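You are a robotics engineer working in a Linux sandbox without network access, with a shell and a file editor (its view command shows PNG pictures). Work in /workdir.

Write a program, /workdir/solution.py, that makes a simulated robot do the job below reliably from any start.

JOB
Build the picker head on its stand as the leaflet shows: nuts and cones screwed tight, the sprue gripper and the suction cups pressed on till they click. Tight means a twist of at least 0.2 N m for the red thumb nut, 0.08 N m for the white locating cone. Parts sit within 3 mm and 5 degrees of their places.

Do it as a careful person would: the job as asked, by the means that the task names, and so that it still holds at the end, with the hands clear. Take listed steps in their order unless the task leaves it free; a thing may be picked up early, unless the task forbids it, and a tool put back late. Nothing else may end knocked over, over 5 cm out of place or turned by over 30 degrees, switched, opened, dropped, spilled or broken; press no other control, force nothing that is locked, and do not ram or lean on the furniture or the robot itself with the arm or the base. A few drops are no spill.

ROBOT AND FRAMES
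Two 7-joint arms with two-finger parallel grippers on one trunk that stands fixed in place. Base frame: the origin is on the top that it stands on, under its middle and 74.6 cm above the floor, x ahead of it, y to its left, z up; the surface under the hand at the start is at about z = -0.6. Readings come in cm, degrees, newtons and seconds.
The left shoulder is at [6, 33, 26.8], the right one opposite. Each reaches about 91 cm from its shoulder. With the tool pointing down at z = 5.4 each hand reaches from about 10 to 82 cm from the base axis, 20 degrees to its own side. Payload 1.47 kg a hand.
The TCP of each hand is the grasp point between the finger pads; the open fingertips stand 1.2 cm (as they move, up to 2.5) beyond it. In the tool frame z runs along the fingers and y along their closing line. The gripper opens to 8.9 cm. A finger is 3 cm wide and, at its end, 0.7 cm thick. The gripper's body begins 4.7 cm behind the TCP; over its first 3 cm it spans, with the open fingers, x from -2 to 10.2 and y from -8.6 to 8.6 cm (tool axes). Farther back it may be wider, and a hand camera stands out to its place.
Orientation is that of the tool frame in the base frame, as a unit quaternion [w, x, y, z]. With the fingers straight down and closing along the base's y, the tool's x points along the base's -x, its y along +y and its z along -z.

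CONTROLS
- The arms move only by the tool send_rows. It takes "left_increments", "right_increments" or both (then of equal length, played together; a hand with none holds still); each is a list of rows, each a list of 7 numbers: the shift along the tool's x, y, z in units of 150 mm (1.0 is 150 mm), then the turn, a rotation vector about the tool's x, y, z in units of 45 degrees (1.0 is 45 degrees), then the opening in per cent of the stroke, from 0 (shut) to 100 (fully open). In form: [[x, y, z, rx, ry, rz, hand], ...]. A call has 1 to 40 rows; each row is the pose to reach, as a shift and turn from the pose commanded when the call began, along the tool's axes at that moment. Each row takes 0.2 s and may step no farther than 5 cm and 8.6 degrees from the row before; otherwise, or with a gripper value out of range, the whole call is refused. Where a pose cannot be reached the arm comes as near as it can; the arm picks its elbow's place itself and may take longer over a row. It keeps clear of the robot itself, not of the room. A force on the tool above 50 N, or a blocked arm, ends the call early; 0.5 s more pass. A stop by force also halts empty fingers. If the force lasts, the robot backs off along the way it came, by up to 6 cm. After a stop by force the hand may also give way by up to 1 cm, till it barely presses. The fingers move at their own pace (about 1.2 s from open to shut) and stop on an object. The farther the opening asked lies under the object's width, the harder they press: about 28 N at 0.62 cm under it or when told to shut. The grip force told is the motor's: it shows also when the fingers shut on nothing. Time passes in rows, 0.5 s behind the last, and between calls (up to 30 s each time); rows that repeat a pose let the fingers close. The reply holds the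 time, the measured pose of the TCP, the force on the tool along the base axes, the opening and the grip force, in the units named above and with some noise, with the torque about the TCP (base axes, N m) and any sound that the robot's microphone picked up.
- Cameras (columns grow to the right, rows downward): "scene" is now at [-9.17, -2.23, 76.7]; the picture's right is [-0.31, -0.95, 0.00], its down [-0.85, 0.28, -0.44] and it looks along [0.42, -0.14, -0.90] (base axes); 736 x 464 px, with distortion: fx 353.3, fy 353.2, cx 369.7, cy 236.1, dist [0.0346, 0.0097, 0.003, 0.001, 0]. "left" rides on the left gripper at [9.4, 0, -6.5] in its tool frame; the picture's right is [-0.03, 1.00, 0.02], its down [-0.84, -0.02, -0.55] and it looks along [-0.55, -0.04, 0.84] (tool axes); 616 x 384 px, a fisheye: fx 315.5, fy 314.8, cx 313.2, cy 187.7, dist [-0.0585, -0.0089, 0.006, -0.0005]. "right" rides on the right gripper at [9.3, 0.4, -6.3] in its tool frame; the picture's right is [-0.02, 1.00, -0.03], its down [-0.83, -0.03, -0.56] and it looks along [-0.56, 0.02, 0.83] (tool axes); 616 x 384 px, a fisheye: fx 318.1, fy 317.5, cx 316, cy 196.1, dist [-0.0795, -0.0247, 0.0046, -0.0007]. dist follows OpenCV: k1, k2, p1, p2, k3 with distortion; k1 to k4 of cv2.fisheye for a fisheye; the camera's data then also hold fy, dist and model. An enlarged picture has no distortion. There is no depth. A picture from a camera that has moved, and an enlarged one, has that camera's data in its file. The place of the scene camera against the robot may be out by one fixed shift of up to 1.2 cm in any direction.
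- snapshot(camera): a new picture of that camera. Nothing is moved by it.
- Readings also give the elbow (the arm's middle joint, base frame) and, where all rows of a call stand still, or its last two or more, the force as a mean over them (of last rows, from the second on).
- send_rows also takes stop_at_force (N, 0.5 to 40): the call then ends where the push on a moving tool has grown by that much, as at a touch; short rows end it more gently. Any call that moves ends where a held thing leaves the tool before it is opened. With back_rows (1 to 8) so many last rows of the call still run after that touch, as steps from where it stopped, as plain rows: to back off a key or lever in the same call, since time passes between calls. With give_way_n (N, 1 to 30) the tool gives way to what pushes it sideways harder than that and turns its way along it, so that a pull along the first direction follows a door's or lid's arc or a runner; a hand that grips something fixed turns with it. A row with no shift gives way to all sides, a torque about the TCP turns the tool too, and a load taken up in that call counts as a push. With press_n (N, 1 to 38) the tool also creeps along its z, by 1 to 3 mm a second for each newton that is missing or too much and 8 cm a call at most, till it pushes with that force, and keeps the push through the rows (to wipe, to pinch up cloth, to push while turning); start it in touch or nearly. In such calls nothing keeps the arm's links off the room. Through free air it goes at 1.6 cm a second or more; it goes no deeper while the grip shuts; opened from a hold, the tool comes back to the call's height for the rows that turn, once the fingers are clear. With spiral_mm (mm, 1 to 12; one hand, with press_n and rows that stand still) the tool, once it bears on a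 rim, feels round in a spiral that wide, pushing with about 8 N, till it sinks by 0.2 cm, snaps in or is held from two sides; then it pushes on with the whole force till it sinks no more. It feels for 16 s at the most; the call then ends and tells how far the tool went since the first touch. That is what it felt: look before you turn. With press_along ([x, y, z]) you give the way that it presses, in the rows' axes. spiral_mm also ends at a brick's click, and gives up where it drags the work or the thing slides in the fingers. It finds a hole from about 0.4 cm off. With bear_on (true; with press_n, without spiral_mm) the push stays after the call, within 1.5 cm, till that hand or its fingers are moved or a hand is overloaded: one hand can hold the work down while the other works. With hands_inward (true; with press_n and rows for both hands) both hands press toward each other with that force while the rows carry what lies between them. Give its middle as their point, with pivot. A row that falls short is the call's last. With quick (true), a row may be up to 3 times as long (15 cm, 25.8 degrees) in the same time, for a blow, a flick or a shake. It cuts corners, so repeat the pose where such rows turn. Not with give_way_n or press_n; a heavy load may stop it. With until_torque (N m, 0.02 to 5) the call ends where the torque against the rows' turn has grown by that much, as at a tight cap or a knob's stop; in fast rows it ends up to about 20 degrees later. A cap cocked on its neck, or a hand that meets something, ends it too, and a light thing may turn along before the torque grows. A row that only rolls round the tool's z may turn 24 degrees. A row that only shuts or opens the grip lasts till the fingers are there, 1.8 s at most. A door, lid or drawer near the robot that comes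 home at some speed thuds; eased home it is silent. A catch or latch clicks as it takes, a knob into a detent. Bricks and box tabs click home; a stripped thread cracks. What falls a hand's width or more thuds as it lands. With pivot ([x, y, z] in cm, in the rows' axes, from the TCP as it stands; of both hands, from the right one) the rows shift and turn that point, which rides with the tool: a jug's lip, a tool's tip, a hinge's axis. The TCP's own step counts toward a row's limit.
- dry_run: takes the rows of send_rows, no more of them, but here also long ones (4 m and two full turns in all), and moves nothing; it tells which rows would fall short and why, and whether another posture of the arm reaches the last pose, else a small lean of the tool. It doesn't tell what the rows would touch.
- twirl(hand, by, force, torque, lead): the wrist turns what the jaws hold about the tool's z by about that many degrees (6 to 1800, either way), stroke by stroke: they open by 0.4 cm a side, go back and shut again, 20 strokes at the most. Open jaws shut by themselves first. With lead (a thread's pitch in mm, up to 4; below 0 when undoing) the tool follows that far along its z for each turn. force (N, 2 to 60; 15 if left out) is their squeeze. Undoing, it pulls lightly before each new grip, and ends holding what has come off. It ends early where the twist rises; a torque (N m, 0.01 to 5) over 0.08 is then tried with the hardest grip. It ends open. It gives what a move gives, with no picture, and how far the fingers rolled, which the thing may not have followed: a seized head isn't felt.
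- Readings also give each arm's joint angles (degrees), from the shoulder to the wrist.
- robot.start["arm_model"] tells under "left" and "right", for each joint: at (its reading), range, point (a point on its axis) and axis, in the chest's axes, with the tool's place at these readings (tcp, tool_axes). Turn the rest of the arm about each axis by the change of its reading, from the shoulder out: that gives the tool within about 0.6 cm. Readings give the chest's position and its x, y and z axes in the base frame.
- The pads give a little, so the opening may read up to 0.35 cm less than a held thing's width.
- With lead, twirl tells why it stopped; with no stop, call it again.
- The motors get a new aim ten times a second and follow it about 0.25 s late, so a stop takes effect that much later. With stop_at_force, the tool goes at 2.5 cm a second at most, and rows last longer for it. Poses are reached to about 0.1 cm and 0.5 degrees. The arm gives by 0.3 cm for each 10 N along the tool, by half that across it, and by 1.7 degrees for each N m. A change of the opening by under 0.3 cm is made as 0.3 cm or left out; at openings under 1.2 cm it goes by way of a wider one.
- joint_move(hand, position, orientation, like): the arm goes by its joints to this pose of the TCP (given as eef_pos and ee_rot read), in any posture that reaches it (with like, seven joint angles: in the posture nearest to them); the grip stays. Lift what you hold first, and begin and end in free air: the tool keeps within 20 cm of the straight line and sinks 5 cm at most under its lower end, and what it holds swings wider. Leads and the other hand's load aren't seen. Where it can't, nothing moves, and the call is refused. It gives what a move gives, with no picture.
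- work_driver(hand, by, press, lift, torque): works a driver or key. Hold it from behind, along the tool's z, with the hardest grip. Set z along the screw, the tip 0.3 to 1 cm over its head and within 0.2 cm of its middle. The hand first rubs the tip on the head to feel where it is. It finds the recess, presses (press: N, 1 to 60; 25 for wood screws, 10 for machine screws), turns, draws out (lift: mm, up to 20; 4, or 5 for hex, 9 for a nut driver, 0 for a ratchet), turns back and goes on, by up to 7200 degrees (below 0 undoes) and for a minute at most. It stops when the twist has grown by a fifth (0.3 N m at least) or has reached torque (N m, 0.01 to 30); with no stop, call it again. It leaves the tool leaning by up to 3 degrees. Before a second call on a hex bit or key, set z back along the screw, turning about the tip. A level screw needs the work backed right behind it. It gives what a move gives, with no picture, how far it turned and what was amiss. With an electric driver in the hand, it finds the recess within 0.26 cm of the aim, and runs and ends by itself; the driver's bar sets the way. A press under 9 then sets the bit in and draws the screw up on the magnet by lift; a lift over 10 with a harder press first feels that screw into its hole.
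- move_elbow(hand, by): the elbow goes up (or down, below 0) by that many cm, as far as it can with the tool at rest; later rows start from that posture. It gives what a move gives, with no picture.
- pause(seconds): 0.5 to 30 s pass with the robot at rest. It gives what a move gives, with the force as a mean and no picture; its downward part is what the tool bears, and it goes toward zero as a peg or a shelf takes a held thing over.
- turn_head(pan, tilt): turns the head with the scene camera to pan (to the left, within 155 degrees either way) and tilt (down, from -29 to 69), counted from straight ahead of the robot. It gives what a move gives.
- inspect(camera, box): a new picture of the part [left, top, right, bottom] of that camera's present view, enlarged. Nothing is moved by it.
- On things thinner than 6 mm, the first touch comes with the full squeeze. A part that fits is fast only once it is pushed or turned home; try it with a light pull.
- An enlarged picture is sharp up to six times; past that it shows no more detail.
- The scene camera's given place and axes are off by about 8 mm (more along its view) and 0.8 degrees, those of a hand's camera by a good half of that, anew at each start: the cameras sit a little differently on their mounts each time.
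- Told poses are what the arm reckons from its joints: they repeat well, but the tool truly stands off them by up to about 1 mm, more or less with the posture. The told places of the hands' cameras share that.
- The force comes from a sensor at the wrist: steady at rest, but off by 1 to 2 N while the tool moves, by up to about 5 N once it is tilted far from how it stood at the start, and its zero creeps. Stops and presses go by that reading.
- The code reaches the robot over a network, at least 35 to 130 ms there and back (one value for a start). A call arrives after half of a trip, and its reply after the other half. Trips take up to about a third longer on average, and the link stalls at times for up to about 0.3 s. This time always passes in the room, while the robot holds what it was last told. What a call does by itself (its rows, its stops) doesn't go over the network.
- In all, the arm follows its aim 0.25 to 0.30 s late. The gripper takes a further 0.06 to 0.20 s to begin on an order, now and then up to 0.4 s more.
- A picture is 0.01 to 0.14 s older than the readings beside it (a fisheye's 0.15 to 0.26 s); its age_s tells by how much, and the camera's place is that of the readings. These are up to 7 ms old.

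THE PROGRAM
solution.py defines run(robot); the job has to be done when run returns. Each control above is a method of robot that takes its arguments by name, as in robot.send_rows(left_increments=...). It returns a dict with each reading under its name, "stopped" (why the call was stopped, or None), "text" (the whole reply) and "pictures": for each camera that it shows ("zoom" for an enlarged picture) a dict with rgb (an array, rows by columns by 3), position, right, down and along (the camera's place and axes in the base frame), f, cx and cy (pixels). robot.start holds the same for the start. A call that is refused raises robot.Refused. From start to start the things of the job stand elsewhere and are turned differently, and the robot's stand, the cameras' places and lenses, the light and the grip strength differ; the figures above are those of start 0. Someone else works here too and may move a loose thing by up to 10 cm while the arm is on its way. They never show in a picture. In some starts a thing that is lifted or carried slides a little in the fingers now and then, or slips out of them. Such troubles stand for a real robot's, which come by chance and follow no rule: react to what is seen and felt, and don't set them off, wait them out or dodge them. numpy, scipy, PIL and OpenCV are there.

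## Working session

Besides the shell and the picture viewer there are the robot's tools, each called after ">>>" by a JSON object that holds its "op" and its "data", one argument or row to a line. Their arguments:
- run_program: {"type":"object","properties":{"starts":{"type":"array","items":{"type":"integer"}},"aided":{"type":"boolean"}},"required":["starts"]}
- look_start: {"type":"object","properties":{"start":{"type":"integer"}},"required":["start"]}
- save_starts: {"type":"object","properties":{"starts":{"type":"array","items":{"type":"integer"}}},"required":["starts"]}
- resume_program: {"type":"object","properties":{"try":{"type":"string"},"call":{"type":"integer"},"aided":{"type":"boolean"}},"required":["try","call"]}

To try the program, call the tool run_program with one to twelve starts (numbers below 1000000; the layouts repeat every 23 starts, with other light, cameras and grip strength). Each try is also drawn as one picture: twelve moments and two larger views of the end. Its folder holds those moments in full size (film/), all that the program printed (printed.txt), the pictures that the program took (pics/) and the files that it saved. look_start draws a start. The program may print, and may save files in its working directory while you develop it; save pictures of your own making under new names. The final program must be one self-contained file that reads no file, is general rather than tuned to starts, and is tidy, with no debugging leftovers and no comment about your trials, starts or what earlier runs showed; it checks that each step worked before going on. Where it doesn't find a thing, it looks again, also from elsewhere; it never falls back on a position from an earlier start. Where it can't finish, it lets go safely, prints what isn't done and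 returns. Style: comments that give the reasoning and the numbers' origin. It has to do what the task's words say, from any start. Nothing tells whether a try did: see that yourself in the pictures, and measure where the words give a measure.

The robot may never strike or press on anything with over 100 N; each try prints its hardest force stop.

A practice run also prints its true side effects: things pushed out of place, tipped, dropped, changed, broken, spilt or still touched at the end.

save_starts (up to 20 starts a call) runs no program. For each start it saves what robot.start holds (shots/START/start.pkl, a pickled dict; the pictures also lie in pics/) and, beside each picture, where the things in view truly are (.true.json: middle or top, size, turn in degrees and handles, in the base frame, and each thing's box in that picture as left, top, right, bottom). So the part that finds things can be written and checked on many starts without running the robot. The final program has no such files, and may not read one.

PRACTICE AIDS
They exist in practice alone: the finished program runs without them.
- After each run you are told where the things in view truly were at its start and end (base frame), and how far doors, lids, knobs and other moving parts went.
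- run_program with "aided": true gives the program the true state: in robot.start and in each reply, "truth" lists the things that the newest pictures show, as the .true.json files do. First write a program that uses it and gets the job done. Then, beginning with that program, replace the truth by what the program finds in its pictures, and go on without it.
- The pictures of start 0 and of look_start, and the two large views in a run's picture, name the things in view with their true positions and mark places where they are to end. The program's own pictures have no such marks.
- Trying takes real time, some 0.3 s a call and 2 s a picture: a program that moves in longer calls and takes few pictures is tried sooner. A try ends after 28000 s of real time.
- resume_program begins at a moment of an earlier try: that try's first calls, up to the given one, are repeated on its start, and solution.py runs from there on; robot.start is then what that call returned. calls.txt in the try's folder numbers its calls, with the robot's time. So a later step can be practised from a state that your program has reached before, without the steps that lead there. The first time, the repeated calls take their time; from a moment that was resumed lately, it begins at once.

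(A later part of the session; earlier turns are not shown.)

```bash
        if merit > max(0.7 * best, 0.15):
            part, share = fit_resting(best_views(chart.views, part, others), part, 0.8, others)
            # Where the pictures leave it open, a part is more likely not upside down.
            found.append((merit / 2 + share - 0.08 * (part.lean > 135), part))
    return max(found, key=lambda pair: pair[0])


class Clutter:
    """Whatever else stands on the bench: the space that no picture sees through."""

    def __init__(self, chart, level):
        labels, _ = ndimage.label(ndimage.binary_opening(chart.hidden(level), np.ones((2, 2))))
        footprint = (labels > 0) & (np.bincount(labels.ravel())[labels] >= 12)
        filled = np.dstack([footprint & chart.hidden(level + z) for z in range(TALLEST_THING)])
        filled = np.maximum.accumulate(filled[..., ::-1], 2)[..., ::-1]
        self.field = ndimage.distance_transform_edt(~np.pad(filled, 12)) - 0.5
        self.corner = chart.places[0, 0] + level * Z - 12
        self.middle, self.radius = self.corner, np.inf

    def distance(self, points, within):
        cells = np.moveaxis(points - self.corner, -1, 0)
        return np.minimum(ndimage.map_coordinates(self.field, cells, order=1, cval=within), within)
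'''
open(p,'w').write(s)

p='src/c_vision.py'; s=open(p).read()
a=s.index("    def uncovered("); b=s.index("    def edge_strength")
s=s[:a]+'''    def blot(self, mask, clouds):
        """A mask with 0 over each cloud of points."""
        mask = mask.copy()
        for cloud in clouds:
            pixels = self.project(cloud)
            pixels = pixels[self.shows(pixels, -self.size.max())]
            if len(pixels):
                cv2.fillConvexPoly(mask, cv2.convexHull(pixels.round().astype(np.int32)), 0)
        return cv2.erode(mask, np.ones((3, 3)), borderValue=0)

    @cached_property
    def unhidden(self):
        """1 where the picture shows neither the robot nor the fisheye's black rim."""
        mask = np.zeros(self.rgb.shape[:2], np.float32)
        rim = 0.93 * self.focal[0] if self.model == "fisheye" else 9 * self.focal[0]
        cv2.circle(mask, self.centre.astype(int), int(rim), 1, cv2.FILLED)
        ball = unit(Box(2, 2, -1, 1).skin(0.7))
        return self.blot(mask, [*solid_clouds(self.own_bodies),
                                *(b[:3] + b[3] * ball for b in self.own_balls)])

    def uncovered(self, bodies):
        return self.blot(self.unhidden, solid_clouds(bodies))

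'''+s[b:]
s=s.replace('''@dataclass
class Camera:''','''def solid_clouds(bodies):
    return [body.point(solid.skin(max(body.radius / 12, 0.6)))
            for body in bodies for solid in body.shape.solids]


@dataclass(eq=False)
class Camera:''')
open(p,'w').write(s)

p='src/b_shapes.py'; s=open(p).read()
s=s.replace('''        return angle_between(self.pose.axis, Z)
''','''        return angle_between(self.pose.axis, Z)

    @property
    def spins_freely(self):
        return self.kind.is_round and abs(self.pose.axis[2]) > 0.9

    @cached_property
    def bottom(self):
        return self.skin(0.4)[:, 2].min()
''').replace('''LEAFLET_SHAPE = Shape([Tent(43.5, 20, 27.5)])
''','''LEAFLET_SHAPE = Shape([Tent(43.5, 20, 27.5)])
TALLEST_THING = 30           # the leaflet at its largest
''')
open(p,'w').write(s)
E
cat > src/f_room.py <<'E'
# ---------------------------------------------------------------- the room

AMPLE = 2.0                  # a gap beyond this is as good as any
SELF_GAP = 1.0               # what the robot itself keeps between its links


class Room:
    """What is known of the robot's surroundings. The bench stands in a corner, with a wall
    along its far edge and one along its right end."""

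    def __init__(self, bench):
        self.bench = bench
        self.level = TALLEST_THING            # until the bench has been looked over
        self.stand = self.leaflet = self.rack = self.clutter = None
        self.loose, self.built = [], []

    @property
    def scale(self):
        return self.stand.scale

    def fixtures(self):
        foot = self.stand and replace(self.stand, shape=STAND_FOOT)
        return [body for body in (self.stand, foot, self.rack, self.leaflet, *self.built) if body]

    def bodies(self, but=()):
        return [b for b in (*self.fixtures(), *self.loose, *MAST, *ARM_FEET) if b not in but]

    def obstacles(self, but=()):
        """Each obstacle with the margin that its uncertain place calls for."""
        margins = {self.leaflet: 1.0, self.rack: 0.15, MAST[0]: SELF_GAP, MAST[1]: SELF_GAP}
        return [*((body, margins.get(body, 0)) for body in self.bodies(but)),
                *[(self.clutter, 0.5)] * bool(self.clutter)]

    def seat(self, kind, place):
        """A part as it is to sit."""
        return Part(kind.shape, Pose(self.stand.pose.R, self.stand.point(place)), self.scale, kind)

    def floor_gap(self, balls):
        """Well past the bench's edge nothing has been looked at, so the hand stays high there."""
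        floor = np.where(inset(self.bench, balls[:, :3]) < -12, TALLEST_THING - 5, self.level)
        return (balls[:, 2] - balls[:, 3] - floor).min()

    def gap(self, balls, obstacles):
        points, radii = balls[:, :3], balls[:, 3]
        local, half = self.bench.pose.local(points), self.bench.shape.half
        least = np.minimum(half[0] - local[:, 0], half[1] + local[:, 1]) - 3
        middle = points.mean(0)
        size = norm(points - middle, axis=1).max()
        for body, margin in obstacles:
            within = radii.max() + margin + AMPLE
            if norm(body.middle - middle) < body.radius + size + within:
                least = np.minimum(least, body.distance(points, within) - margin)
        return min((least - radii).min(), AMPLE)

    def map_fixtures(self, views):
        """The leaflet and the other things that are no parts. Until the stand is measured, the
        parts count as clutter, and the bench as level with the robot's feet."""
        self.leaflet = find_leaflet(views, self.bench, self.level) or self.leaflet
        chart = bench_chart(views, self.bench, 1.0, self.fixtures())
        for body in self.bodies():
            chart.cross_out(body, 2)
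        self.clutter = Clutter(chart, self.level)

    def map_parts(self, views, doubted):
        """Find the rack and the loose parts, large ones first: a small pattern also fits on a
        piece of a large thing. `doubted` are places where close looks found nothing."""
        self.rack, self.loose = None, []
        chart = bench_chart(views, self.bench, 0.25, self.fixtures())
        if self.leaflet:
            chart.cross_out(self.leaflet, 1)
        rack = Body(RACK_SHAPE, Pose(p=self.level * Z), self.scale)
        merit, rack = chart.match(rack, chart.mean("pale", rack.middle[2]), rack.middle[2],
                                  range(0, 180, 3))
        if merit > 0.6:
            near = best_views(views, rack, self.bodies())
            rack = search_body(near, [rack.spun(yaw) for yaw in spaced(-3, 3, 1)], 0.8, 0.2)
            self.rack = fit_body(near, rack, [0.3, 0.3, 0.01, 0.01, 0.01, 2], reach=0.3)[0]
            chart.cross_out(self.rack, 0.8)
        for kind in (RAIL, SPRUE, CONE, STEM, NUT, CUP):
            for place in (part for part in doubted if part.kind is kind):
                if sum(level_distance(place.middle, p.middle) < 2 for p in doubted) > 2:
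                    chart.cross_out(place, 0)
            for _ in range(self.lacking(kind)):
                sureness, part = pick_out(chart, kind, self.scale, self.level, self.bodies())
                if sureness > 0.5:
                    self.loose.append(part)
                    chart.cross_out(part, 0.6)

    def lacking(self, kind):
        return len(kind.seats) - sum(part.kind is kind for part in self.built + self.loose)

    def free_spots(self, arms, near):
        """Roomy places on the bench, best first: near a point and in easy reach of both arms."""
        half = self.bench.shape.half - 7
        spots = self.bench.pose(lattice(*(spaced(-h, h, 2) for h in half[:2]), [0]).reshape(-1, 3))
        spots[:, 2] = self.level + 1
        space = np.min([body.distance(spots, 11) - margin for body, margin in self.obstacles()], 0)
        space = np.minimum(space, level_distance(spots, self.stand.middle) - 11)
        cost = np.maximum(10 - space, 0) + level_distance(spots, near) / 15
        cost += np.maximum(15 - inset(self.bench, spots), 0) / 2
        for arm in arms:
            cost += np.maximum(abs(level_distance(spots, arm.shoulder) - 43) - 16, 0) / 2
        found = []
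        for k in np.argsort(cost):
            if len(found) < 14 and space[k] > 4 and all(norm(spots[k] - s) > 5 for s in found):
                found.append(spots[k])
        return [spot - Z for spot in found]
E
cat > src/g_planner.py <<'E'
# ---------------------------------------------------------------- planning

HOVER = 7.0                  # the hand comes in a straight line from this far
TWIRL_SWEEP = 100            # how far a stroke of the twirl rolls the hand, in degrees


def ball_gap(some, others):
    return (cdist(some[:, :3], others[:, :3]) - some[:, 3:] - others[:, 3]).min()


def closings(part):
    """The tool's yaws at which level fingers close squarely on a part, and its width there."""
    if not part.kind.is_round:
        sizes = 2 * part.scale * part.shape.solids[0].half
        return [(heading(axis) + side, size) for axis, size in zip(part.pose.R.T, sizes)
                if abs(axis[2]) < 0.7 and size < 3.5 for side in (-90, 90)]
    yaws = range(0, 360, 15) if part.spins_freely else heading(part.pose.axis) + np.array([0, 180])
    return [(yaw, 2 * part.scale * part.shape.half[0]) for yaw in yaws]


@dataclass(frozen=True)
class Grip:
    """A way to take a part."""
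    yaw: float
    pitch: float = 0
    aside: float = 0             # the fingers' level shift along their pads, from the grip point

    def closing(self, part):
        return min(closings(part), key=lambda closing: abs(wrap(closing[0] - self.yaw)))

    def pose(self, part):
        """The grip point comes to the middle of the level line across the 3.1 cm pads. Leaning
        pads reach it with a corner, which goes deeper, but stays 2.2 mm over the bench."""
        yaw, width = self.closing(part)
        depth = part.grip_point[2] - part.bottom - (0.22 if self.pitch else 0.3)
        if part.lean < 45:
            usual = part.scale * (part.kind.grip_z - part.kind.tip_z)
            depth = min(depth, usual + 0.7 * bool(self.pitch))
        sine, cosine = abs(np.sin(np.radians(self.pitch))), np.cos(np.radians(self.pitch))
        from_corner = min(depth / max(sine, 1e-6), 3.1) / 2
        in_tool = [np.sign(self.pitch) * (from_corner - 1.55), 0,
                   fingertip(width) - (depth - from_corner * sine) / cosine]
        R = pointing_down(yaw, self.pitch)
        return Pose(R, part.grip_point - R @ in_tool + self.aside * toward(yaw))


@dataclass
class Reach:
    """A hand's pose at its work, with the straight way there."""
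    arm: Arm
    pose: Pose
    back: np.ndarray             # from the pose to where the straight way begins
    opening: float
    cost: float = 0

    @property
    def hover(self):
        return self.pose.shifted(self.back)


class Planner:
    def __init__(self, room, arms):
        self.room, self.arms = room, arms
        self.shunned = []        # reaches that went badly

    def other(self, arm):
        return self.arms[arm is self.arms[0]]

    def hand(self, pose, opening):
        return [np.c_[pose(group[:, :3]), group[:, 3]] for group in hand_balls(round(opening, 1))]

    def whole_arm(self, arm, joints):
        fingers, palm = self.hand(arm.forward(joints)[0], FULL_OPENING)
        return np.vstack([*arm.balls(joints), fingers[::15], palm[::7]])

    def gaps(self, arm, pose, joints, opening, obstacles, load=None, other=None):
        """The gaps left about the fingers, the hand, the arm and the load, and between the
        robot's links. Without `other`, only the other arm's column counts: the rest can yield."""
        fingers, palm = self.hand(pose, opening)
        if min(map(self.room.floor_gap, (fingers, palm))) < 0:
            yield min(map(self.room.floor_gap, (fingers, palm)))
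        yield self.room.gap(fingers, obstacles)
        yield self.room.gap(palm, obstacles)
        column, upper, fore, wrist = arm.balls(joints)
        links = np.vstack([upper, fore, wrist]) + [0, 0, 0, 0.5]
        yield min(self.room.gap(links, obstacles), self.room.floor_gap(wrist))
        hand = np.vstack([fingers[::3], palm])
        if load:
            carried = balls(load.moved(pose).skin(0.6), 0)
            yield self.room.gap(carried, obstacles)
            hand = np.vstack([hand, carried[::3]])
        other = column * [1, -1, 1, 1.25] if other is None else other
        yield min(ball_gap(hand, np.vstack([column, upper, fore, other])) - SELF_GAP,
                  ball_gap(wrist, np.vstack([column, upper])) - SELF_GAP,
                  ball_gap(links, other) - SELF_GAP, AMPLE)

    def price(self, reach, obstacles, rolls=()):
        """Add what narrow gaps and a cramped arm cost; infinite if the reach can't be made."""
        arm, worst = reach.arm, 0
        poses = [reach.pose.shifted(share * reach.back) for share in (0, 0.25, 0.6, 1)]
        poses += [reach.pose @ Pose(turn(Z, roll)) for roll in rolls]
        postures = [arm.posture(pose) for pose in poses]
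        if any(joints is None for joints in postures) or np.ptp(postures, 0).max() > 220:
            return np.inf
        for pose, joints in zip(poses, postures):
            cost = 0
            for gap in self.gaps(arm, pose, joints, reach.opening, obstacles):
                if gap < 0:
                    return np.inf
                cost += 1 / (gap + 0.3) - 1 / (AMPLE + 0.3)
            worst = max(worst, cost)
        to_limits = abs(postures[0][:, None] - arm.limits).min()
        again = sum(old.arm is arm and norm(old.pose.p - reach.pose.p) < 3
                    and norm(turn_vector(old.pose.R.T @ reach.pose.R)) < 25 for old in self.shunned)
        return reach.cost + worst + max(25 - to_limits, 0) / 15 + 4 * again

    @staticmethod
    def cheapest(options, price):
        """The option (a reach, then its details) of least price, or None. A price is never
        under the reach's own cost, so the search can end early."""
        best, least = None, np.inf
        for option in sorted(options, key=lambda option: option[0].cost):
            if option[0].cost + 0.15 >= least:
                break
            cost = price(*option)
            if cost < least:
                best, least = (replace(option[0], cost=cost), *option[1:]), cost
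        return best

    def picking(self, part, arms, suits):
        """The best reach and grip for a part, among the grips that suit, or None."""
        obstacles, bodies = self.room.obstacles([part]), self.room.bodies([part])
        asides = (0, 2, -2, 4, -4, 6, -6) if part.kind is RAIL else (0, 0.5, -0.5, 0.9, -0.9)
        options = []
        for (yaw, width), pitch, aside in itertools.product(
                closings(part), (0, 15, -15, 27, -27, -35, 40, 52, 62), asides):
            grip = Grip(yaw, pitch, aside)
            if suits(grip) and (part.kind is RAIL or not pitch or abs(aside) < 0.6):
                pose = grip.pose(part)
                for arm, slack, slant in itertools.product(arms, (1.4, 0.6), range(1 + bool(pitch))):
                    cost = (abs(pitch) / 40 + 1.5 * (aside / asides[-1]) ** 2 + 0.6 * (slack < 1)
                            + 0.2 * slant + abs(level_distance(pose.p, arm.shoulder) - 40) / 60)
                    back = HOVER * (-pose.axis if slant else Z)
                    options.append((Reach(arm, pose, back, width + slack, cost), grip))

        def price(reach, grip):
            cost = self.price(reach, obstacles)
            if cost == np.inf:
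                return cost
            way_out = np.vstack([part.skin(0.6) + share * reach.back for share in (0.2, 0.45, 0.7, 1)])
            if min(body.distance(way_out, 0.1).min() for body in bodies) < -0.05:
                return np.inf
            seen = in_sight(part.skin(1.0), reach.hover(reach.arm.mount.p), bodies)
            return cost + 4 * (1 - seen.mean())

        return self.cheapest(options, price)

    def mounting(self, arm, seat, aside=0.0):
        """The best reach that brings a part, gripped from above, to its seat, or None."""
        options = []
        for (yaw, width), slack in itertools.product(closings(seat), (1.0, 0.6)):
            pose = Grip(yaw, 0, aside).pose(seat)
            # The camera sees most of the stand when it hangs over the stand's middle.
            cost = level_distance(pose(arm.mount.p), self.room.stand.middle) / 10 + 0.6 * (slack < 1)
            options.append((Reach(arm, pose, (seat.kind.entry + HOVER) * Z, width + slack, cost),))
        obstacles = self.room.obstacles()
        rolls = spaced(-TWIRL_SWEEP, TWIRL_SWEEP, 25) if seat.kind in TIGHT else ()
        best = self.cheapest(options, lambda reach: self.price(reach, obstacles, rolls))
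        return best and best[0]

    def direct(self, seat):
        """The part, reach and grip that best fill a seat in one go, or None."""
        plans = []
        for arm in self.arms:
            mounting = self.mounting(arm, seat)
            for part in self.room.loose:
                if mounting and part.kind is seat.kind and part.lean < 10:
                    best = self.picking(part, [arm], lambda grip: not grip.pitch and abs(grip.aside) < 3)
                    if best:
                        plans.append((best[0].cost + mounting.cost, part, *best))
        return min(plans, key=lambda plan: plan[0])[1:] if plans else None

    @staticmethod
    def righting_pitch(held, lean=0):
        """The tool's pitch at which a held part leans by so much, the milder of two."""
        upright = np.degrees(np.arctan2(held.pose.axis[0], -held.pose.axis[2]))
        return min(wrap(upright + lean), wrap(upright - lean), key=lambda pitch: abs(pitch - 15))

    def putting(self, arm, held, pitch, width, near, but=()):
        """The best reach that sets a held part on the bench, and how far it is let fall.
        Leaning pads can't bring a squat part all the way down; it lands flat from so near."""
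        obstacles, options = self.room.obstacles(but), []
        for (rank, spot), yaw in itertools.product(enumerate(self.room.free_spots(self.arms, near)),
                                                   range(0, 360, 30)):
            part = held.moved(Pose(pointing_down(yaw, pitch)))
            pose = Pose(pointing_down(yaw, pitch), spot - [*part.middle[:2], part.bottom])
            fall = max(0.05 - self.room.floor_gap(np.vstack(self.hand(pose, width))), 0)
            if fall < (1.3 if held.kind in (NUT, CUP) else 0.01):
                for slant in range(1 + bool(pitch)):
                    options.append((Reach(arm, pose.shifted(fall * Z), HOVER * unit(Z - slant * pose.axis),
                                          width + 1.4, rank / 4 + fall + 0.1 * slant), fall))

        def price(reach, fall):
            carried = balls(held.moved(reach.pose).skin(1.0), 1.5)
            return self.price(reach, obstacles) if self.room.gap(carried, obstacles) > 0 else np.inf

        return self.cheapest(options, price)

    def moving(self, part):
        """How to take a part to a roomy spot, nearer to upright if that can be done: the reach,
        the grip and the lean that it will have there, or None."""
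        def held(grip):
            return part.moved(grip.pose(part).inverse())

        def pitch(grip):
            return grip.pitch if lean is None else self.righting_pitch(held(grip), lean)

        for lean in [None] if part.kind is RAIL else [0 if part.lean < 135 else 90, None]:
            arms, failed = list(self.arms), []
            for _ in range(6):
                best = self.picking(part, arms, lambda g: -38 < pitch(g) < 68 and g not in failed)
                if not best:
                    break
                reach, grip = best
                if self.putting(reach.arm, held(grip), pitch(grip), grip.closing(part)[1],
                                part.middle, [part]):
                    return reach, grip, lean
                failed.append(grip)
        return None

    def route(self, arm, goal):
        """Postures through which an arm gets to another with room to spare, or None. They are
        sought among raised and drawn-in forms of both ends, the shortest way first."""
        obstacles, rest = self.room.obstacles(), self.other(arm)
        other = self.whole_arm(rest, rest.joints)
        levers = np.radians([55, 55, 20, 40, 25, 25, 11])      # cm that the hand goes per degree

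        def gap(joints):
            return min(self.gaps(arm, arm.forward(joints)[0], joints, arm.opening, obstacles,
                                 arm.load, other))

        def length(a, b):
            return norm((stops[a] - stops[b]) * levers)

        def is_clear(a, b):
            shares = np.arange(1, length(a, b) // 1.7 + 1) * 0.618 % 1     # well spread at once
            needed = min(gaps[a] - 0.2, gaps[b] - 0.2, 1.2)
            return all(gap(stops[a] + share * (stops[b] - stops[a])) > needed for share in shares)

        stops = [arm.joints, goal]
        for end in (arm.pose, arm.forward(goal)[0]):
            bearing = heading(end.p - arm.shoulder)
            yaws = heading(end.R[:, 1]) - 90 - bearing, 90, -90
            poses = [*(end.shifted(rise * Z) for rise in (5, 12, 24)),
                     *(arm.perch(bearing, reach, height, yaw) for yaw in yaws
                       for reach, height in ((32, 22), (23, 42), (36, 42)))]
            stops += [j for j in map(arm.posture, poses) if j is not None and gap(j) > 1]
        gaps = [gap(joints) for joints in stops]
        queue, reached = [(0, 0, [0])], set()
        while queue:
            _, gone, way = heapq.heappop(queue)
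            if way[-1] in reached or (len(way) > 1 and not is_clear(*way[-2:])):
                continue
            if way[-1] == 1:
                return [stops[k] for k in way[1:]]
            reached.add(way[-1])
            for k in set(range(len(stops))) - reached:
                so_far = gone + length(way[-1], k) + 5
                heapq.heappush(queue, (so_far + length(k, 1), so_far, [*way, k]))
        return None

    def parkings(self, arm, work):
        """Postures in which an arm leaves room for the other's balls, the best first."""
        obstacles, found = self.room.obstacles(), []
        for bearing, reach, yaw in itertools.product(range(-150, 61, 15), (26, 40), (0, 90, -90)):
            pose = arm.perch(arm.inward * bearing, reach, 40, yaw)
            joints = arm.posture(pose)
            if joints is not None and min(self.gaps(arm, pose, joints, arm.opening, obstacles)) > 1.5:
                gap = ball_gap(self.whole_arm(arm, joints)[8:], work)
                if gap > SELF_GAP:
                    found.append((abs(bearing + 75) / 60 + abs(yaw) / 300 - min(gap, 7), joints))
        return [joints for _, joints in sorted(found, key=lambda pair: pair[0])]
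E
cat > src/h_job.py <<'E'
# ----------------------------------------------------------------- the job

class Hands:
    """The robot's moves and looks, kept clear of the room."""

    def __init__(self, robot):
        self.link = Link(robot)
        self.arms = [Arm(self.link, name) for name in ("left", "right")]
        self.head = Camera()
        self.room = self.planner = None

    def view(self, picture, camera):
        bodies, links = [], []
        for arm in self.arms:
            own = arm.camera is camera
            bodies += [Body(finger_shape(arm.width), arm.pose), *[Body(PALM, arm.pose)] * (not own)]
            links += arm.balls(arm.joints)[:2 if own else 4]
        return View(picture, camera, bodies, np.vstack(links))

    def look(self, arm, point=None, radius=None):
        """A picture lags by up to 0.26 s, so the arm rests first."""
        self.link("pause", seconds=0.5)
        return self.view(arm.picture(point, radius), arm.camera)

    def find_walls(self):
        """Before anything else moves, the head looks along the bench."""
        views = []
        for pan in (-55, 55, 0):
            self.link("turn_head", pan=pan, tilt=60)
            self.link("pause", seconds=0.5)
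            views.append(self.view(self.link("snapshot", camera="scene")["pictures"]["scene"], self.head))
        self.head.learn_colours(views)
        self.room = Room(find_bench(views))
        self.planner = Planner(self.room, self.arms)

    def take_route(self, arm, joints):
        route = self.planner.route(arm, joints)
        for stop in route or ():
            arm.swing(stop)
        return bool(route)

    def travel(self, arm, pose, then=()):
        """To a pose; the other arm first makes room for it and for the poses that follow."""
        planner, other = self.planner, self.planner.other(arm)
        postures = [arm.posture(p) for p in (pose, *then)]
        if any(joints is None for joints in postures):
            raise Trouble(f"the {arm.name} arm can't reach there", look_again=False)
        work = np.vstack([planner.whole_arm(arm, joints) for joints in postures])
        if ball_gap(planner.whole_arm(other, other.joints)[8:], work) > 6:
            if self.take_route(arm, postures[0]):
                return
        for parking in planner.parkings(other, work)[:4]:
            if abs(parking - other.joints).max() < 8 or self.take_route(other, parking):
                break
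        if not self.take_route(arm, postures[0]):
            raise Trouble(f"there is no clear way for the {arm.name} arm", look_again=False)

    def go_to_any(self, arm, poses):
        """To the first of these poses that leaves ample room; tells whether there was one."""
        obstacles = self.room.obstacles()
        for pose in poses:
            joints = arm.posture(pose)
            if joints is not None and min(
                    self.planner.gaps(arm, pose, joints, arm.opening, obstacles)) >= AMPLE:
                try:
                    self.travel(arm, pose)
                    return True
                except Trouble:
                    return False
        return False

    def survey(self, round_):
        """Pictures of the whole bench from 46 cm up, from other places in each round."""
        views = []
        for arm in sorted(self.arms, key=lambda arm: -abs(arm.pose.p[1])):
            arm.set_opening(FULL_OPENING)
        for arm in sorted(self.arms, key=lambda arm: abs(arm.pose.p[1])):
            own, shift = [], (0, 17, -15)[round_ % 3]
            stations = [(70, 28), (30, 38), (-15, 33), (-70, 28)]
            if arm.joints[0] < 0:
                stations.reverse()
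            for bearing, reach in stations:
                poses = []
                for nearer, yaw in itertools.product((0, 6, 12), np.roll([90, -90], round_)):
                    # A pitch of 30 degrees points the camera straight down.
                    eye = arm.perch(arm.inward * (bearing + shift), reach - nearer, 46, arm.inward * yaw)
                    poses.append(eye @ Pose(turn(Y, 30)) @ Pose(p=-arm.mount.p))
                if self.go_to_any(arm, poses):
                    own.append(self.look(arm))
            own = own or [self.look(arm)]
            if arm.camera.white is None:
                arm.camera.learn_colours(own)
            views += own
        return views

    def approach(self, reach):
        """To the beginning of a reach's straight way, if the robot agrees to the rest."""
        arm = reach.arm
        try:
            self.travel(arm, reach.hover, [reach.pose])
            if not arm.can_follow([reach.pose]):
                raise Trouble(f"the {arm.name} arm would come too near itself", look_again=False)
        except Trouble:
            self.planner.shunned.append(reach)
            raise

    def back_off(self, arm, back):
        arm.slide(arm.pose.shifted(0.3 * back), 0.7)
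        arm.glide(arm.pose.shifted(0.7 * back))


class Job(Hands):
    def __init__(self, robot):
        super().__init__(robot)
        self.doubted = []        # where parts seemed to lie but did not
        self.surveys = 0
        self.map_is_stale = False
        self.map_is_fresh = True

    # Getting to know the bench.

    def prepare(self):
        self.find_walls()
        room, views = self.room, []
        for arm in self.arms:
            arm.slide(arm.pose.shifted((TALLEST_THING + 10 - arm.pose.p[2]) * Z))
        while not room.stand:
            if self.surveys == 3:
                raise Trouble("the stand is nowhere to be seen")
            views += self.survey(self.surveys)
            self.surveys += 1
            room.leaflet = find_leaflet(views, room.bench, 0)
            room.stand = find_stand(views, room.bench, room.fixtures())
        room.level = 0
        room.map_fixtures(views)
        views += self.calibrate()
        room.leaflet = find_leaflet(views, room.bench, room.level) or room.leaflet
        self.update_map(views)

    def calibrate(self):
        """Measure the stand and both hand cameras together, from pictures all round it. Pictures
        leave open how far along the tool a camera sits; a touch on the plate settles that."""
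        room, outlines, wide = self.room, [], []
        cameras = [arm.camera for arm in self.arms]
        for arm in sorted(self.arms, key=lambda arm: norm(arm.pose.p - room.stand.middle)):
            bearing, stand = heading(room.stand.middle - arm.shoulder), room.stand
            for yaw, height, pitch in ((-140, 24, 10), (-85, 9, 0), (-20, 27, 20), (20, 12, 0),
                                       (85, 26, 20), (140, 9, 0)):
                poses = [Pose(pointing_down(bearing + yaw + spin, pitch), stand.pose.p) @ Pose(p=-(height + up) * Z)
                         for up in (0, 6, 12) for spin in (0, 20, -20, 40, -40)]
                if self.go_to_any(arm, poses):
                    view = self.look(arm, stand.middle, 10.5)
                    stand, outline = sight_stand(view, stand, [0] if outlines else [0, 90])
                    if outline:
                        outlines.append(outline)
                        room.stand = room.stand.at(Pose(stand.pose.R, room.stand.pose.p))
                    if height > 20:
                        wide.append(self.view(arm.picture(), arm.camera))
        if min(sum(o.view.camera is camera for o in outlines) for camera in cameras) < 2:
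            raise Trouble("the stand can't be made out from near")
        room.stand = adjust_cameras(outlines, room.stand, cameras)
        room.stand = adjust_cameras(outlines, room.stand, cameras, self.feel_plate())
        room.level = room.stand.pose.p[2] - room.scale * PLATE_HEIGHT
        return wide

    def feel_plate(self):
        """The plate's height, felt with the fingertips on both sides of the socket."""
        opening, obstacles = 3.6, self.room.obstacles([self.room.stand])
        over = self.room.stand.pose.p + (fingertip(opening) + 1.2) * Z
        best = self.planner.cheapest(
            [(Reach(arm, Pose(pointing_down(yaw), over), HOVER * Z, opening, norm(arm.pose.p - over) / 30),)
             for arm in self.arms for yaw in heading(self.room.stand.pose.R[:, 1]) + np.arange(0, 360, 30)],
            lambda reach: self.planner.price(reach, obstacles))
        if not best:
            raise Trouble("the stand is out of reach")
        reach, arm = best[0], best[0].arm
        arm.set_opening(opening)
        self.approach(reach)
        arm.slide(reach.pose, 0.5, stop_at_force=4)
        touched = arm.slide(reach.pose.shifted(-2.4 * Z), 0.15, stop_at_force=3)["stopped"]
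        top = arm.pose.p[2] - fingertip(arm.width)
        self.back_off(arm, reach.back + Z)
        return top if touched else None

    def update_map(self, views=()):
        """Find the loose parts; while some are lacking, look again from other places."""
        room, views = self.room, list(views)
        for round_ in range(3):
            if round_ or not views:
                views += self.survey(self.surveys)
                self.surveys += 1
            room.map_parts(views, self.doubted)
            if not any(map(room.lacking, KINDS)):
                break
        room.map_fixtures(views)
        self.map_is_stale, self.map_is_fresh = False, True

    # Taking parts and setting them down.

    def check_for_strays(self, view, point, known):
        """Nothing with a part's colour may lie within 5 cm of a point but what is on the map."""
        chart = Chart([view], point - 5, point + 5, 0.25, known)
        open_bench = ndimage.binary_erosion(next(chart.layer("bench", self.room.level))[1] > 0,
                                            iterations=3)
        stray = sum(chart.mean(colour, self.room.level) for colour in {k.colour for k in KINDS})
        if not self.map_is_fresh and ndimage.binary_erosion((stray > 0.8) & open_bench, iterations=2).any():
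            raise Trouble("something has been put in the hand's way")

    def locate(self, arm, part):
        """A close look at a loose part. The map is corrected by it."""
        room = self.room
        view = self.look(arm, part.middle, max(part.radius + 2, 5.5))
        others = room.bodies([part])
        span = part.radius + 2.5
        chart = Chart([view], part.middle - span, part.middle + span, 0.15, others)
        sureness, seen = pick_out(chart, part.kind, room.scale, part.bottom, others)
        if sureness < 0.5:
            self.doubted.append(part)
            raise Trouble(f"the {part.kind.name} is not where it was")
        room.loose[room.loose.index(part)] = seen
        self.check_for_strays(view, seen.grip_point, room.bodies())
        return seen

    def pick(self, part, reach, grip):
        arm, room = reach.arm, self.room
        arm.set_opening(reach.opening)
        self.approach(reach)
        try:
            seen = self.locate(arm, part)
        except Trouble:
            self.planner.shunned.append(reach)
            raise
        exact = replace(reach, pose=grip.pose(seen))
        if (norm(exact.pose.p - reach.pose.p) > 1.5 or abs(seen.lean - part.lean) > 20
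                or norm(turn_vector(exact.pose.R.T @ reach.pose.R)) > 25
                or abs(grip.closing(seen)[1] - grip.closing(part)[1]) > 0.1
                or self.planner.price(exact, room.obstacles([seen])) == np.inf):
            raise Trouble(f"the {part.kind.name} needs another grip", look_again=False)
        arm.glide(exact.hover)
        self.planner.shunned.append(exact)
        if arm.slide(exact.pose, 0.5, stop_at_force=4)["stopped"]:
            if norm(arm.pose.p - exact.pose.p) > 0.3:
                self.back_off(arm, exact.hover.p - arm.pose.p)
                raise Trouble(f"the fingers met something on the way to the {part.kind.name}")
            arm.slide(arm.pose.shifted(0.12 * Z))
        width = grip.closing(seen)[1]
        arm.set_opening(width - 0.62)
        arm.stay(2)
        if arm.reading("grasp_force") < 3 or arm.width > width + 0.4:
            arm.set_opening(reach.opening)
            self.back_off(arm, reach.back)
            raise Trouble(f"the fingers did not get the {part.kind.name}")
        self.planner.shunned.pop()
        # The closing fingers have pushed it to their middle.
        held = seen.moved(arm.pose.inverse())
        arm.load = held.shifted(-held.grip_point[1] * Y)
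        room.loose.remove(seen)
        self.map_is_fresh = False
        self.back_off(arm, reach.back)

    def measure_load(self, arm):
        """See how the part lies in the fingers. It can only have slid along the pads and swung
        about their closing line; that is believed where it explains the picture clearly better."""
        tool = arm.pose
        part = arm.load.moved(tool)
        view = self.look(arm, part.middle, 1.15 * part.radius + 0.7)
        arm.check_grip()
        steady, share = fit_body([view], part, [0.1, 0.05, 0.04, 0.5, 1, 0.5], axes=tool.R, reach=0.15)
        guesses = [part.at(part.pose.turned(turn(tool.R[:, 1], swing), part.grip_point))
                   for swing in spaced(-24, 24, 8 / part.radius)]
        slid = search_body([view], guesses, 0.9, 0.08, plane=tool.R.T[::2])
        slid, slid_share = fit_body([view], slid, [0.4, 0.05, 0.4, 0.5, 6, 0.5], axes=tool.R)
        if slid_share > share + 0.12:
            steady = slid
        arm.load = steady.moved(tool.inverse())

    def put_down(self, arm, lean):
        """Set the held part on a roomy spot, with this lean or, with None, as it was taken."""
        room, width = self.room, arm.opening + 0.62

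        def pitch():
            if lean is None:
                return np.degrees(np.arcsin(arm.pose.R[2, 0]))
            return self.planner.righting_pitch(arm.load, lean)

        best = self.planner.putting(arm, arm.load, pitch(), width, arm.pose.p)
        if not best:
            raise Trouble(f"there is no place for the {arm.load.kind.name}", look_again=False)
        reach, fall = best
        self.approach(reach)
        spot = reach.pose(arm.load.middle)
        self.measure_load(arm)
        R = pointing_down(heading(reach.pose.R[:, 1]) - 90, np.clip(pitch(), -39, 69))
        part = arm.load.moved(Pose(R))
        pose = Pose(R, [*(spot - part.middle)[:2], room.level + fall - part.bottom])
        arm.glide(pose.shifted(reach.back))
        if not arm.slide(pose.shifted(0.8 * Z), 0.5, stop_at_force=4)["stopped"]:
            arm.slide(pose.shifted(-0.4 * Z * (not fall)), 0.12, stop_at_force=3)
        arm.check_grip()
        part, arm.load = arm.load.moved(arm.pose), None
        room.loose.append(part.resting_on(room.level))
        arm.set_opening(reach.opening)
        self.back_off(arm, reach.back)

    def move_aside(self, part):
        """Take a part to a roomy spot and, if it lies, stand it up. Tells whether it could."""
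        plan = self.planner.moving(part)
        if plan:
            reach, grip, lean = plan
            self.pick(part, reach, grip)
            self.put_down(reach.arm, lean)
        return bool(plan)

    def clear_the_stand(self):
        """The rails will overhang the plate: parts that they would shut in are moved first."""
        room, built = self.room, self.room.built
        for part in list(room.loose):
            if level_distance(part.middle, room.stand.middle) < 17 and part.kind is not RAIL:
                room.built = [room.seat(kind, place) for kind in KINDS[:KINDS.index(part.kind) + 1]
                              for place in kind.seats]
                best = self.planner.picking(part, self.arms, lambda grip: True)
                room.built = built
                if not best or best[0].cost > 4:
                    self.move_aside(part)

    # Mounting.

    def seat_as_seen(self, view, seat, others=()):
        """A seat by the stand in this very picture, which cancels the arm's error of pose."""
        room = self.room
        stand, share = fit_body([view], room.stand, [0.12, 0.12, 0.08, 0.05, 0.05, 0.2],
                                [*room.built, *others])
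        return seat.moved(stand.pose @ room.stand.pose.inverse()) if share > 0.3 else seat

    def insert(self, arm, seat):
        """Bring the held part onto its seat, as far as it goes without force, and let go."""
        room, kind = self.room, seat.kind
        reach = self.planner.mounting(arm, seat, arm.load.grip_point[0])
        if not reach:
            raise Trouble(f"the {kind.name}'s seat is out of reach", look_again=False)
        self.approach(reach)
        entry = room.scale * kind.entry
        arm.glide(reach.pose.shifted((entry + 2.5) * Z), 1.5)
        self.measure_load(arm)
        if angle_between(arm.load.pose.axis, -Z) > 10:
            raise Trouble(f"the {kind.name} has swung in the fingers", look_again=False)
        held = arm.load.moved(arm.pose)
        target = self.seat_as_seen(self.view(arm.picture(room.stand.middle, 10), arm.camera), seat, [held])
        R = turn_onto(held.pose.axis, Z)
        if not kind.is_round:
            R = turn(Z, wrap(2 * (heading(target.pose.R[:, 0]) - heading(R @ held.pose.R[:, 0]))) / 2) @ R
        home = arm.pose.turned(R, held.pose.p).shifted(target.pose.p - held.pose.p)
        for _ in range(2):       # the second move takes up what the first fell short
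            arm.slide(home.shifted((entry + 0.4) * Z), 0.5, stop_at_force=4)
        self.at_seat = True
        for spiral in (0, 2, 4):
            if spiral:
                arm.stay(2, press_n=6, spiral_mm=spiral)
            else:
                arm.slide(home.shifted(-0.1 * Z), 0.2, stop_at_force=4)
            arm.check_grip()
            if arm.pose.p[2] - home.p[2] < room.scale * SLIDES_TO[kind]:
                break
        else:
            self.planner.shunned.append(reach)
            self.back_off(arm, reach.hover.p - arm.pose.p)
            raise Trouble(f"the {kind.name} does not go onto its seat", look_again=False)
        standing, arm.load = arm.load.moved(arm.pose), None
        arm.set_opening(reach.opening)
        return reach, target.shifted((standing.pose.p[2] - target.pose.p[2]) * Z)

    def screw_tight(self, reach, part):
        """Twirl a nut or a cone that stands on its thread. Tells whether the twist was reached."""
        arm, (torque, lead) = reach.arm, TIGHT[part.kind]
        pose = Grip(heading(reach.pose.R[:, 1]) - 90).pose(part).shifted(0.1 * Z)
        for _ in range(2):
            arm.slide(pose, 0.4, stop_at_force=5)
        for _ in range(6):       # a call ends after a minute; the nut takes five turns
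            stopped = self.link("twirl", hand=arm.name, by=1800, force=15, torque=torque,
                                lead=lead)["stopped"]
            arm.opening = arm.width
            if stopped:
                return "rose to the torque" in stopped
        return False

    def press_home(self, reach, part):
        """Press on a part's top with the fingertips, harder each time, until it clicks.
        In a grip it would slide from about 22 N on."""
        arm, clicks = reach.arm, self.link.clicks
        arm.set_opening(self.room.scale * PRESS_OPENING[part.kind])
        top = part.point(2 * part.shape.half[2] * Z)
        pose = Pose(reach.pose.R, top + fingertip(arm.opening) * Z)
        arm.glide(pose.shifted(1.5 * Z))
        arm.slide(pose.shifted(-0.4 * Z), 0.2, stop_at_force=4)
        for force in (14, 26, 38):
            if self.link.clicks == clicks and arm.pose.p[2] > pose.p[2] - 1.2:
                arm.stay(7, press_n=force)
        return self.link.clicks > clicks

    def inspect_seat(self, reach, seat):
        """The part as it stands on a seat and its height over it; None twice if there is none."""
        arm, room = reach.arm, self.room
        arm.set_opening(6)
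        view = self.look(arm, (room.stand.middle + seat.middle) / 2, 10)
        seat = self.seat_as_seen(view, seat, [seat])
        if seat.kind is not RAIL:
            view = self.view(arm.picture(seat.middle + Z, seat.radius + 1.5), arm.camera)
        others = room.fixtures()
        guesses = [seat.shifted(up * Z) for up in spaced(0, seat.kind.entry, 0.15)]
        part = search_body([view], guesses, 0.05, 0.05, others)
        part, share = fit_body([view], part, [0.03, 0.03, 0.3, 0.7, 0.7, 0.5], others, reach=0.12)
        points = part.skin(0.5)
        points = points[in_sight(points, view.pose.p, [part, *others])]
        colour = sample(view.colours[seat.kind.colour], view.project(points)[None]).mean() if len(points) else 0
        if share < 0.25 or colour < 0.15:
            return None, None
        return part, part.pose.p[2] - seat.pose.p[2]

    def complete(self, seat, reach=None, part=None):
        """Fasten what stands on a seat and see that it is home. Tells whether a part is there.
        With a reach and a part, the open fingers are still around it."""
        kind = seat.kind
        for _ in range(5):
            if not reach:
                reach = min(filter(None, (self.planner.mounting(arm, seat) for arm in self.arms)),
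                            key=lambda reach: reach.cost, default=None)
                if not reach:
                    raise Trouble(f"the {kind.name}'s seat is out of reach", look_again=False)
                self.approach(reach)
            elif part and kind in TIGHT:
                reach.arm.set_opening(reach.opening)
                self.fastened = self.screw_tight(reach, part)
            elif part and kind in PRESS_OPENING and reach.arm.opening == 6:
                self.press_home(reach, part)
            arm = reach.arm
            self.back_off(arm, (reach.hover.p[2] - arm.pose.p[2]) * Z)
            arm.glide(reach.hover)
            part, height = self.inspect_seat(reach, seat)
            if not part:
                return False
            fast = (self.fastened if kind in TIGHT else
                    self.link.clicks > self.clicks_before if kind in PRESS_OPENING else True)
            if fast and height < 0.22:
                return True
        raise Trouble(f"the {kind.name} does not go home", look_again=False)

    def recover(self, trouble):
        """Get both hands empty and clear of the work."""
        self.map_is_stale |= trouble.look_again
        for arm in self.arms:
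            for _ in range(3):
                try:
                    if arm.pose.p[2] < self.room.level + 16:
                        arm.slide(arm.pose.shifted(5 * Z), 1)
                    if arm.load:
                        self.put_down(arm, 0 if arm.load.moved(arm.pose).lean < 45 else None)
                    break
                except Trouble as more:
                    self.map_is_stale |= more.look_again

    def fill(self, seat):
        """Put a part on a seat and fasten it, whatever has to be moved for that."""
        room, kind = self.room, seat.kind
        self.at_seat, self.fastened, self.clicks_before = False, False, self.link.clicks
        for _ in range(16):
            try:
                if self.at_seat and self.complete(seat):
                    return True
                self.at_seat = False
                if self.map_is_stale:
                    self.update_map()
                if kind is RAIL:
                    self.clear_the_stand()
                plan = self.planner.direct(seat)
                if plan:
                    self.pick(*plan)
                    if self.complete(seat, *self.insert(plan[1].arm, seat)):
                        return True
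                    raise Trouble(f"the {kind.name} has not stayed on its seat")
                wanted = [part for part in room.loose if part.kind is kind]
                in_the_way = [part for part in room.loose if part.kind is not kind and any(
                    other.distance(part.middle[None], 9)[0] < 8 for other in wanted)]
                if not any(self.move_aside(part) for part in wanted + in_the_way):
                    raise Trouble(f"no {kind.name} can be taken")
            except Trouble as trouble:
                print(f"Trying again: {trouble}.")
                self.recover(trouble)
        return False

    def build(self):
        self.prepare()
        for kind in KINDS:
            for place in kind.seats:
                seat = self.room.seat(kind, place)
                if not self.fill(seat):
                    raise Trouble(f"no {kind.name} could be mounted")
                self.room.built.append(seat)

    def withdraw(self):
        for arm in self.arms:
            if arm.pose.p[2] < 25:
                self.go_to_any(arm, [arm.pose.shifted(up * Z) for up in (12, 6)])


def run(robot):
    job = Job(robot)
    try:
        job.build()
        print("The picker head is built.")
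    except Trouble as trouble:
        print(f"Not finished: {trouble}.")
    job.withdraw()
E
python3 - <<'E'
p='/workdir/src/b_shapes.py'; s=open(p).read()
s=s.replace('''KINDS = (RAIL, NUT, CONE, SPRUE, STEM, CUP)          # in the leaflet's order
''','''KINDS = (RAIL, NUT, CONE, SPRUE, STEM, CUP)          # in the leaflet's order

# The twist asked (N m), half as much again as the job's since the wrist also feels rubbing,
# and the thread's pitch (mm).
TIGHT = {NUT: (0.3, 1.25), CONE: (0.14, 1.0)}
# The opening that sets the fingertips on the sprue gripper's jaws, and on the cup's lip.
PRESS_OPENING = {SPRUE: 0.7, CUP: 1.3}
# Lower than this over its seat, a part has found its way: between `entry` and its thread or catch.
SLIDES_TO = {RAIL: 0.35, NUT: 1.15, CONE: 0.75, SPRUE: 0.8, STEM: 0.4, CUP: 0.5}
''')
open(p,'w').write(s)
p='/workdir/src/e_finding.py'; s=open(p).read()
s=s.replace("def find_leaflet(views, bench):","def find_leaflet(views, bench, level):").replace("chart.match(Body(LEAFLET_SHAPE, Pose()), chart.hidden(0), 0.1, range(0, 180, 2))","chart.match(Body(LEAFLET_SHAPE, Pose(p=level * Z)), chart.hidden(level),\n                                 level + 0.1, range(0, 180, 2))")
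open(p,'w').write(s)
E
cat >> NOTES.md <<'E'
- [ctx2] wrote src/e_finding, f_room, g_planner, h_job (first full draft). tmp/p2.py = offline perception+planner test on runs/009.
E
cat > tmp/p2.py <<'E'
exec(open('/workdir/dev.py').read())
NAMES={'rail':RAIL,'nut':NUT,'cone':CONE,'gripper':SPRUE,'stem':STEM,'cup':CUP}
for s in map(int,sys.argv[1:]):
    A=offline(s); cams={h:Camera() for h in('left','right','scene')}
    P=[p for p in pickle.load(open(f'runs/009_start{s}/pics.pkl','rb'))+pickle.load(open(f'runs/011_start{s}/pics.pkl','rb')) if p['tag'] in('survey','scene')]
    V=[mkview(p,A,cams) for p in P]
    for h,c in cams.items(): c.learn_colours([v for v in V if v.camera is c])
    T=list({t['name']+str(np.round(t['centre'])):t for p in P[:8] for t in p['truth']}.values())
    rl=[t for t in T if 'rail' in t['name']][0]
    room=Room(find_bench(V[8:])); V=V[:8]; room.level=rl['foot_top_z'][0]; room.leaflet=find_leaflet(V,room.bench,room.level); st=find_stand(V,room.bench,room.fixtures())
    k=rl['size'][0]/17.6; room.stand=Body(STAND,Pose(st.pose.R,[*st.pose.p[:2],room.level+4.4*k]),k)
    tl=[t for t in T if 'leaf' in t['name']][0]; leaf=room.leaflet
    t0=time.time(); room.map_parts(V,[]); t1=time.time(); room.map_fixtures(V)
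    print(s,'lack',[room.lacking(k) for k in KINDS],bool(room.rack),round(t1-t0,1),round(time.time()-t1,1),'leaf',(leaf.pose.p[:2]-tl['centre'][:2]).round(1),round(leaf.scale*43.5-tl['size'][0],1))
    o=[]
    for p in room.loose:
        t=min((t for t in T if NAMES.get(t['name'].split()[-1]) is p.kind),key=lambda t:norm(t['centre']-p.middle)); o.append(f"{p.kind.name[-4:]} {level_distance(np.array(t['centre']),p.middle):.1f}/{p.lean:.0f}")
    print('  ',*o)
    pickle.dump(room,open(f'tmp/room{s}.pkl','wb'))
E
python3 tmp/p2.py 0 2 4 5 & python3 tmp/p2.py 6 9 10 11; wait
```

```text
Traceback (most recent call last):
  File "/workdir/tmp/p2.py", line 6, in <module>
    V=[mkview(p,A,cams) for p in P]
       ~~~~~~^^^^^^^^^^
  File "<string>", line 34, in mkview
ValueError: too many values to unpack (expected 2)
Traceback (most recent call last):
  File "/workdir/tmp/p2.py", line 6, in <module>
    V=[mkview(p,A,cams) for p in P]
       ~~~~~~^^^^^^^^^^
  File "<string>", line 34, in mkview
ValueError: too many values to unpack (expected 2)
```

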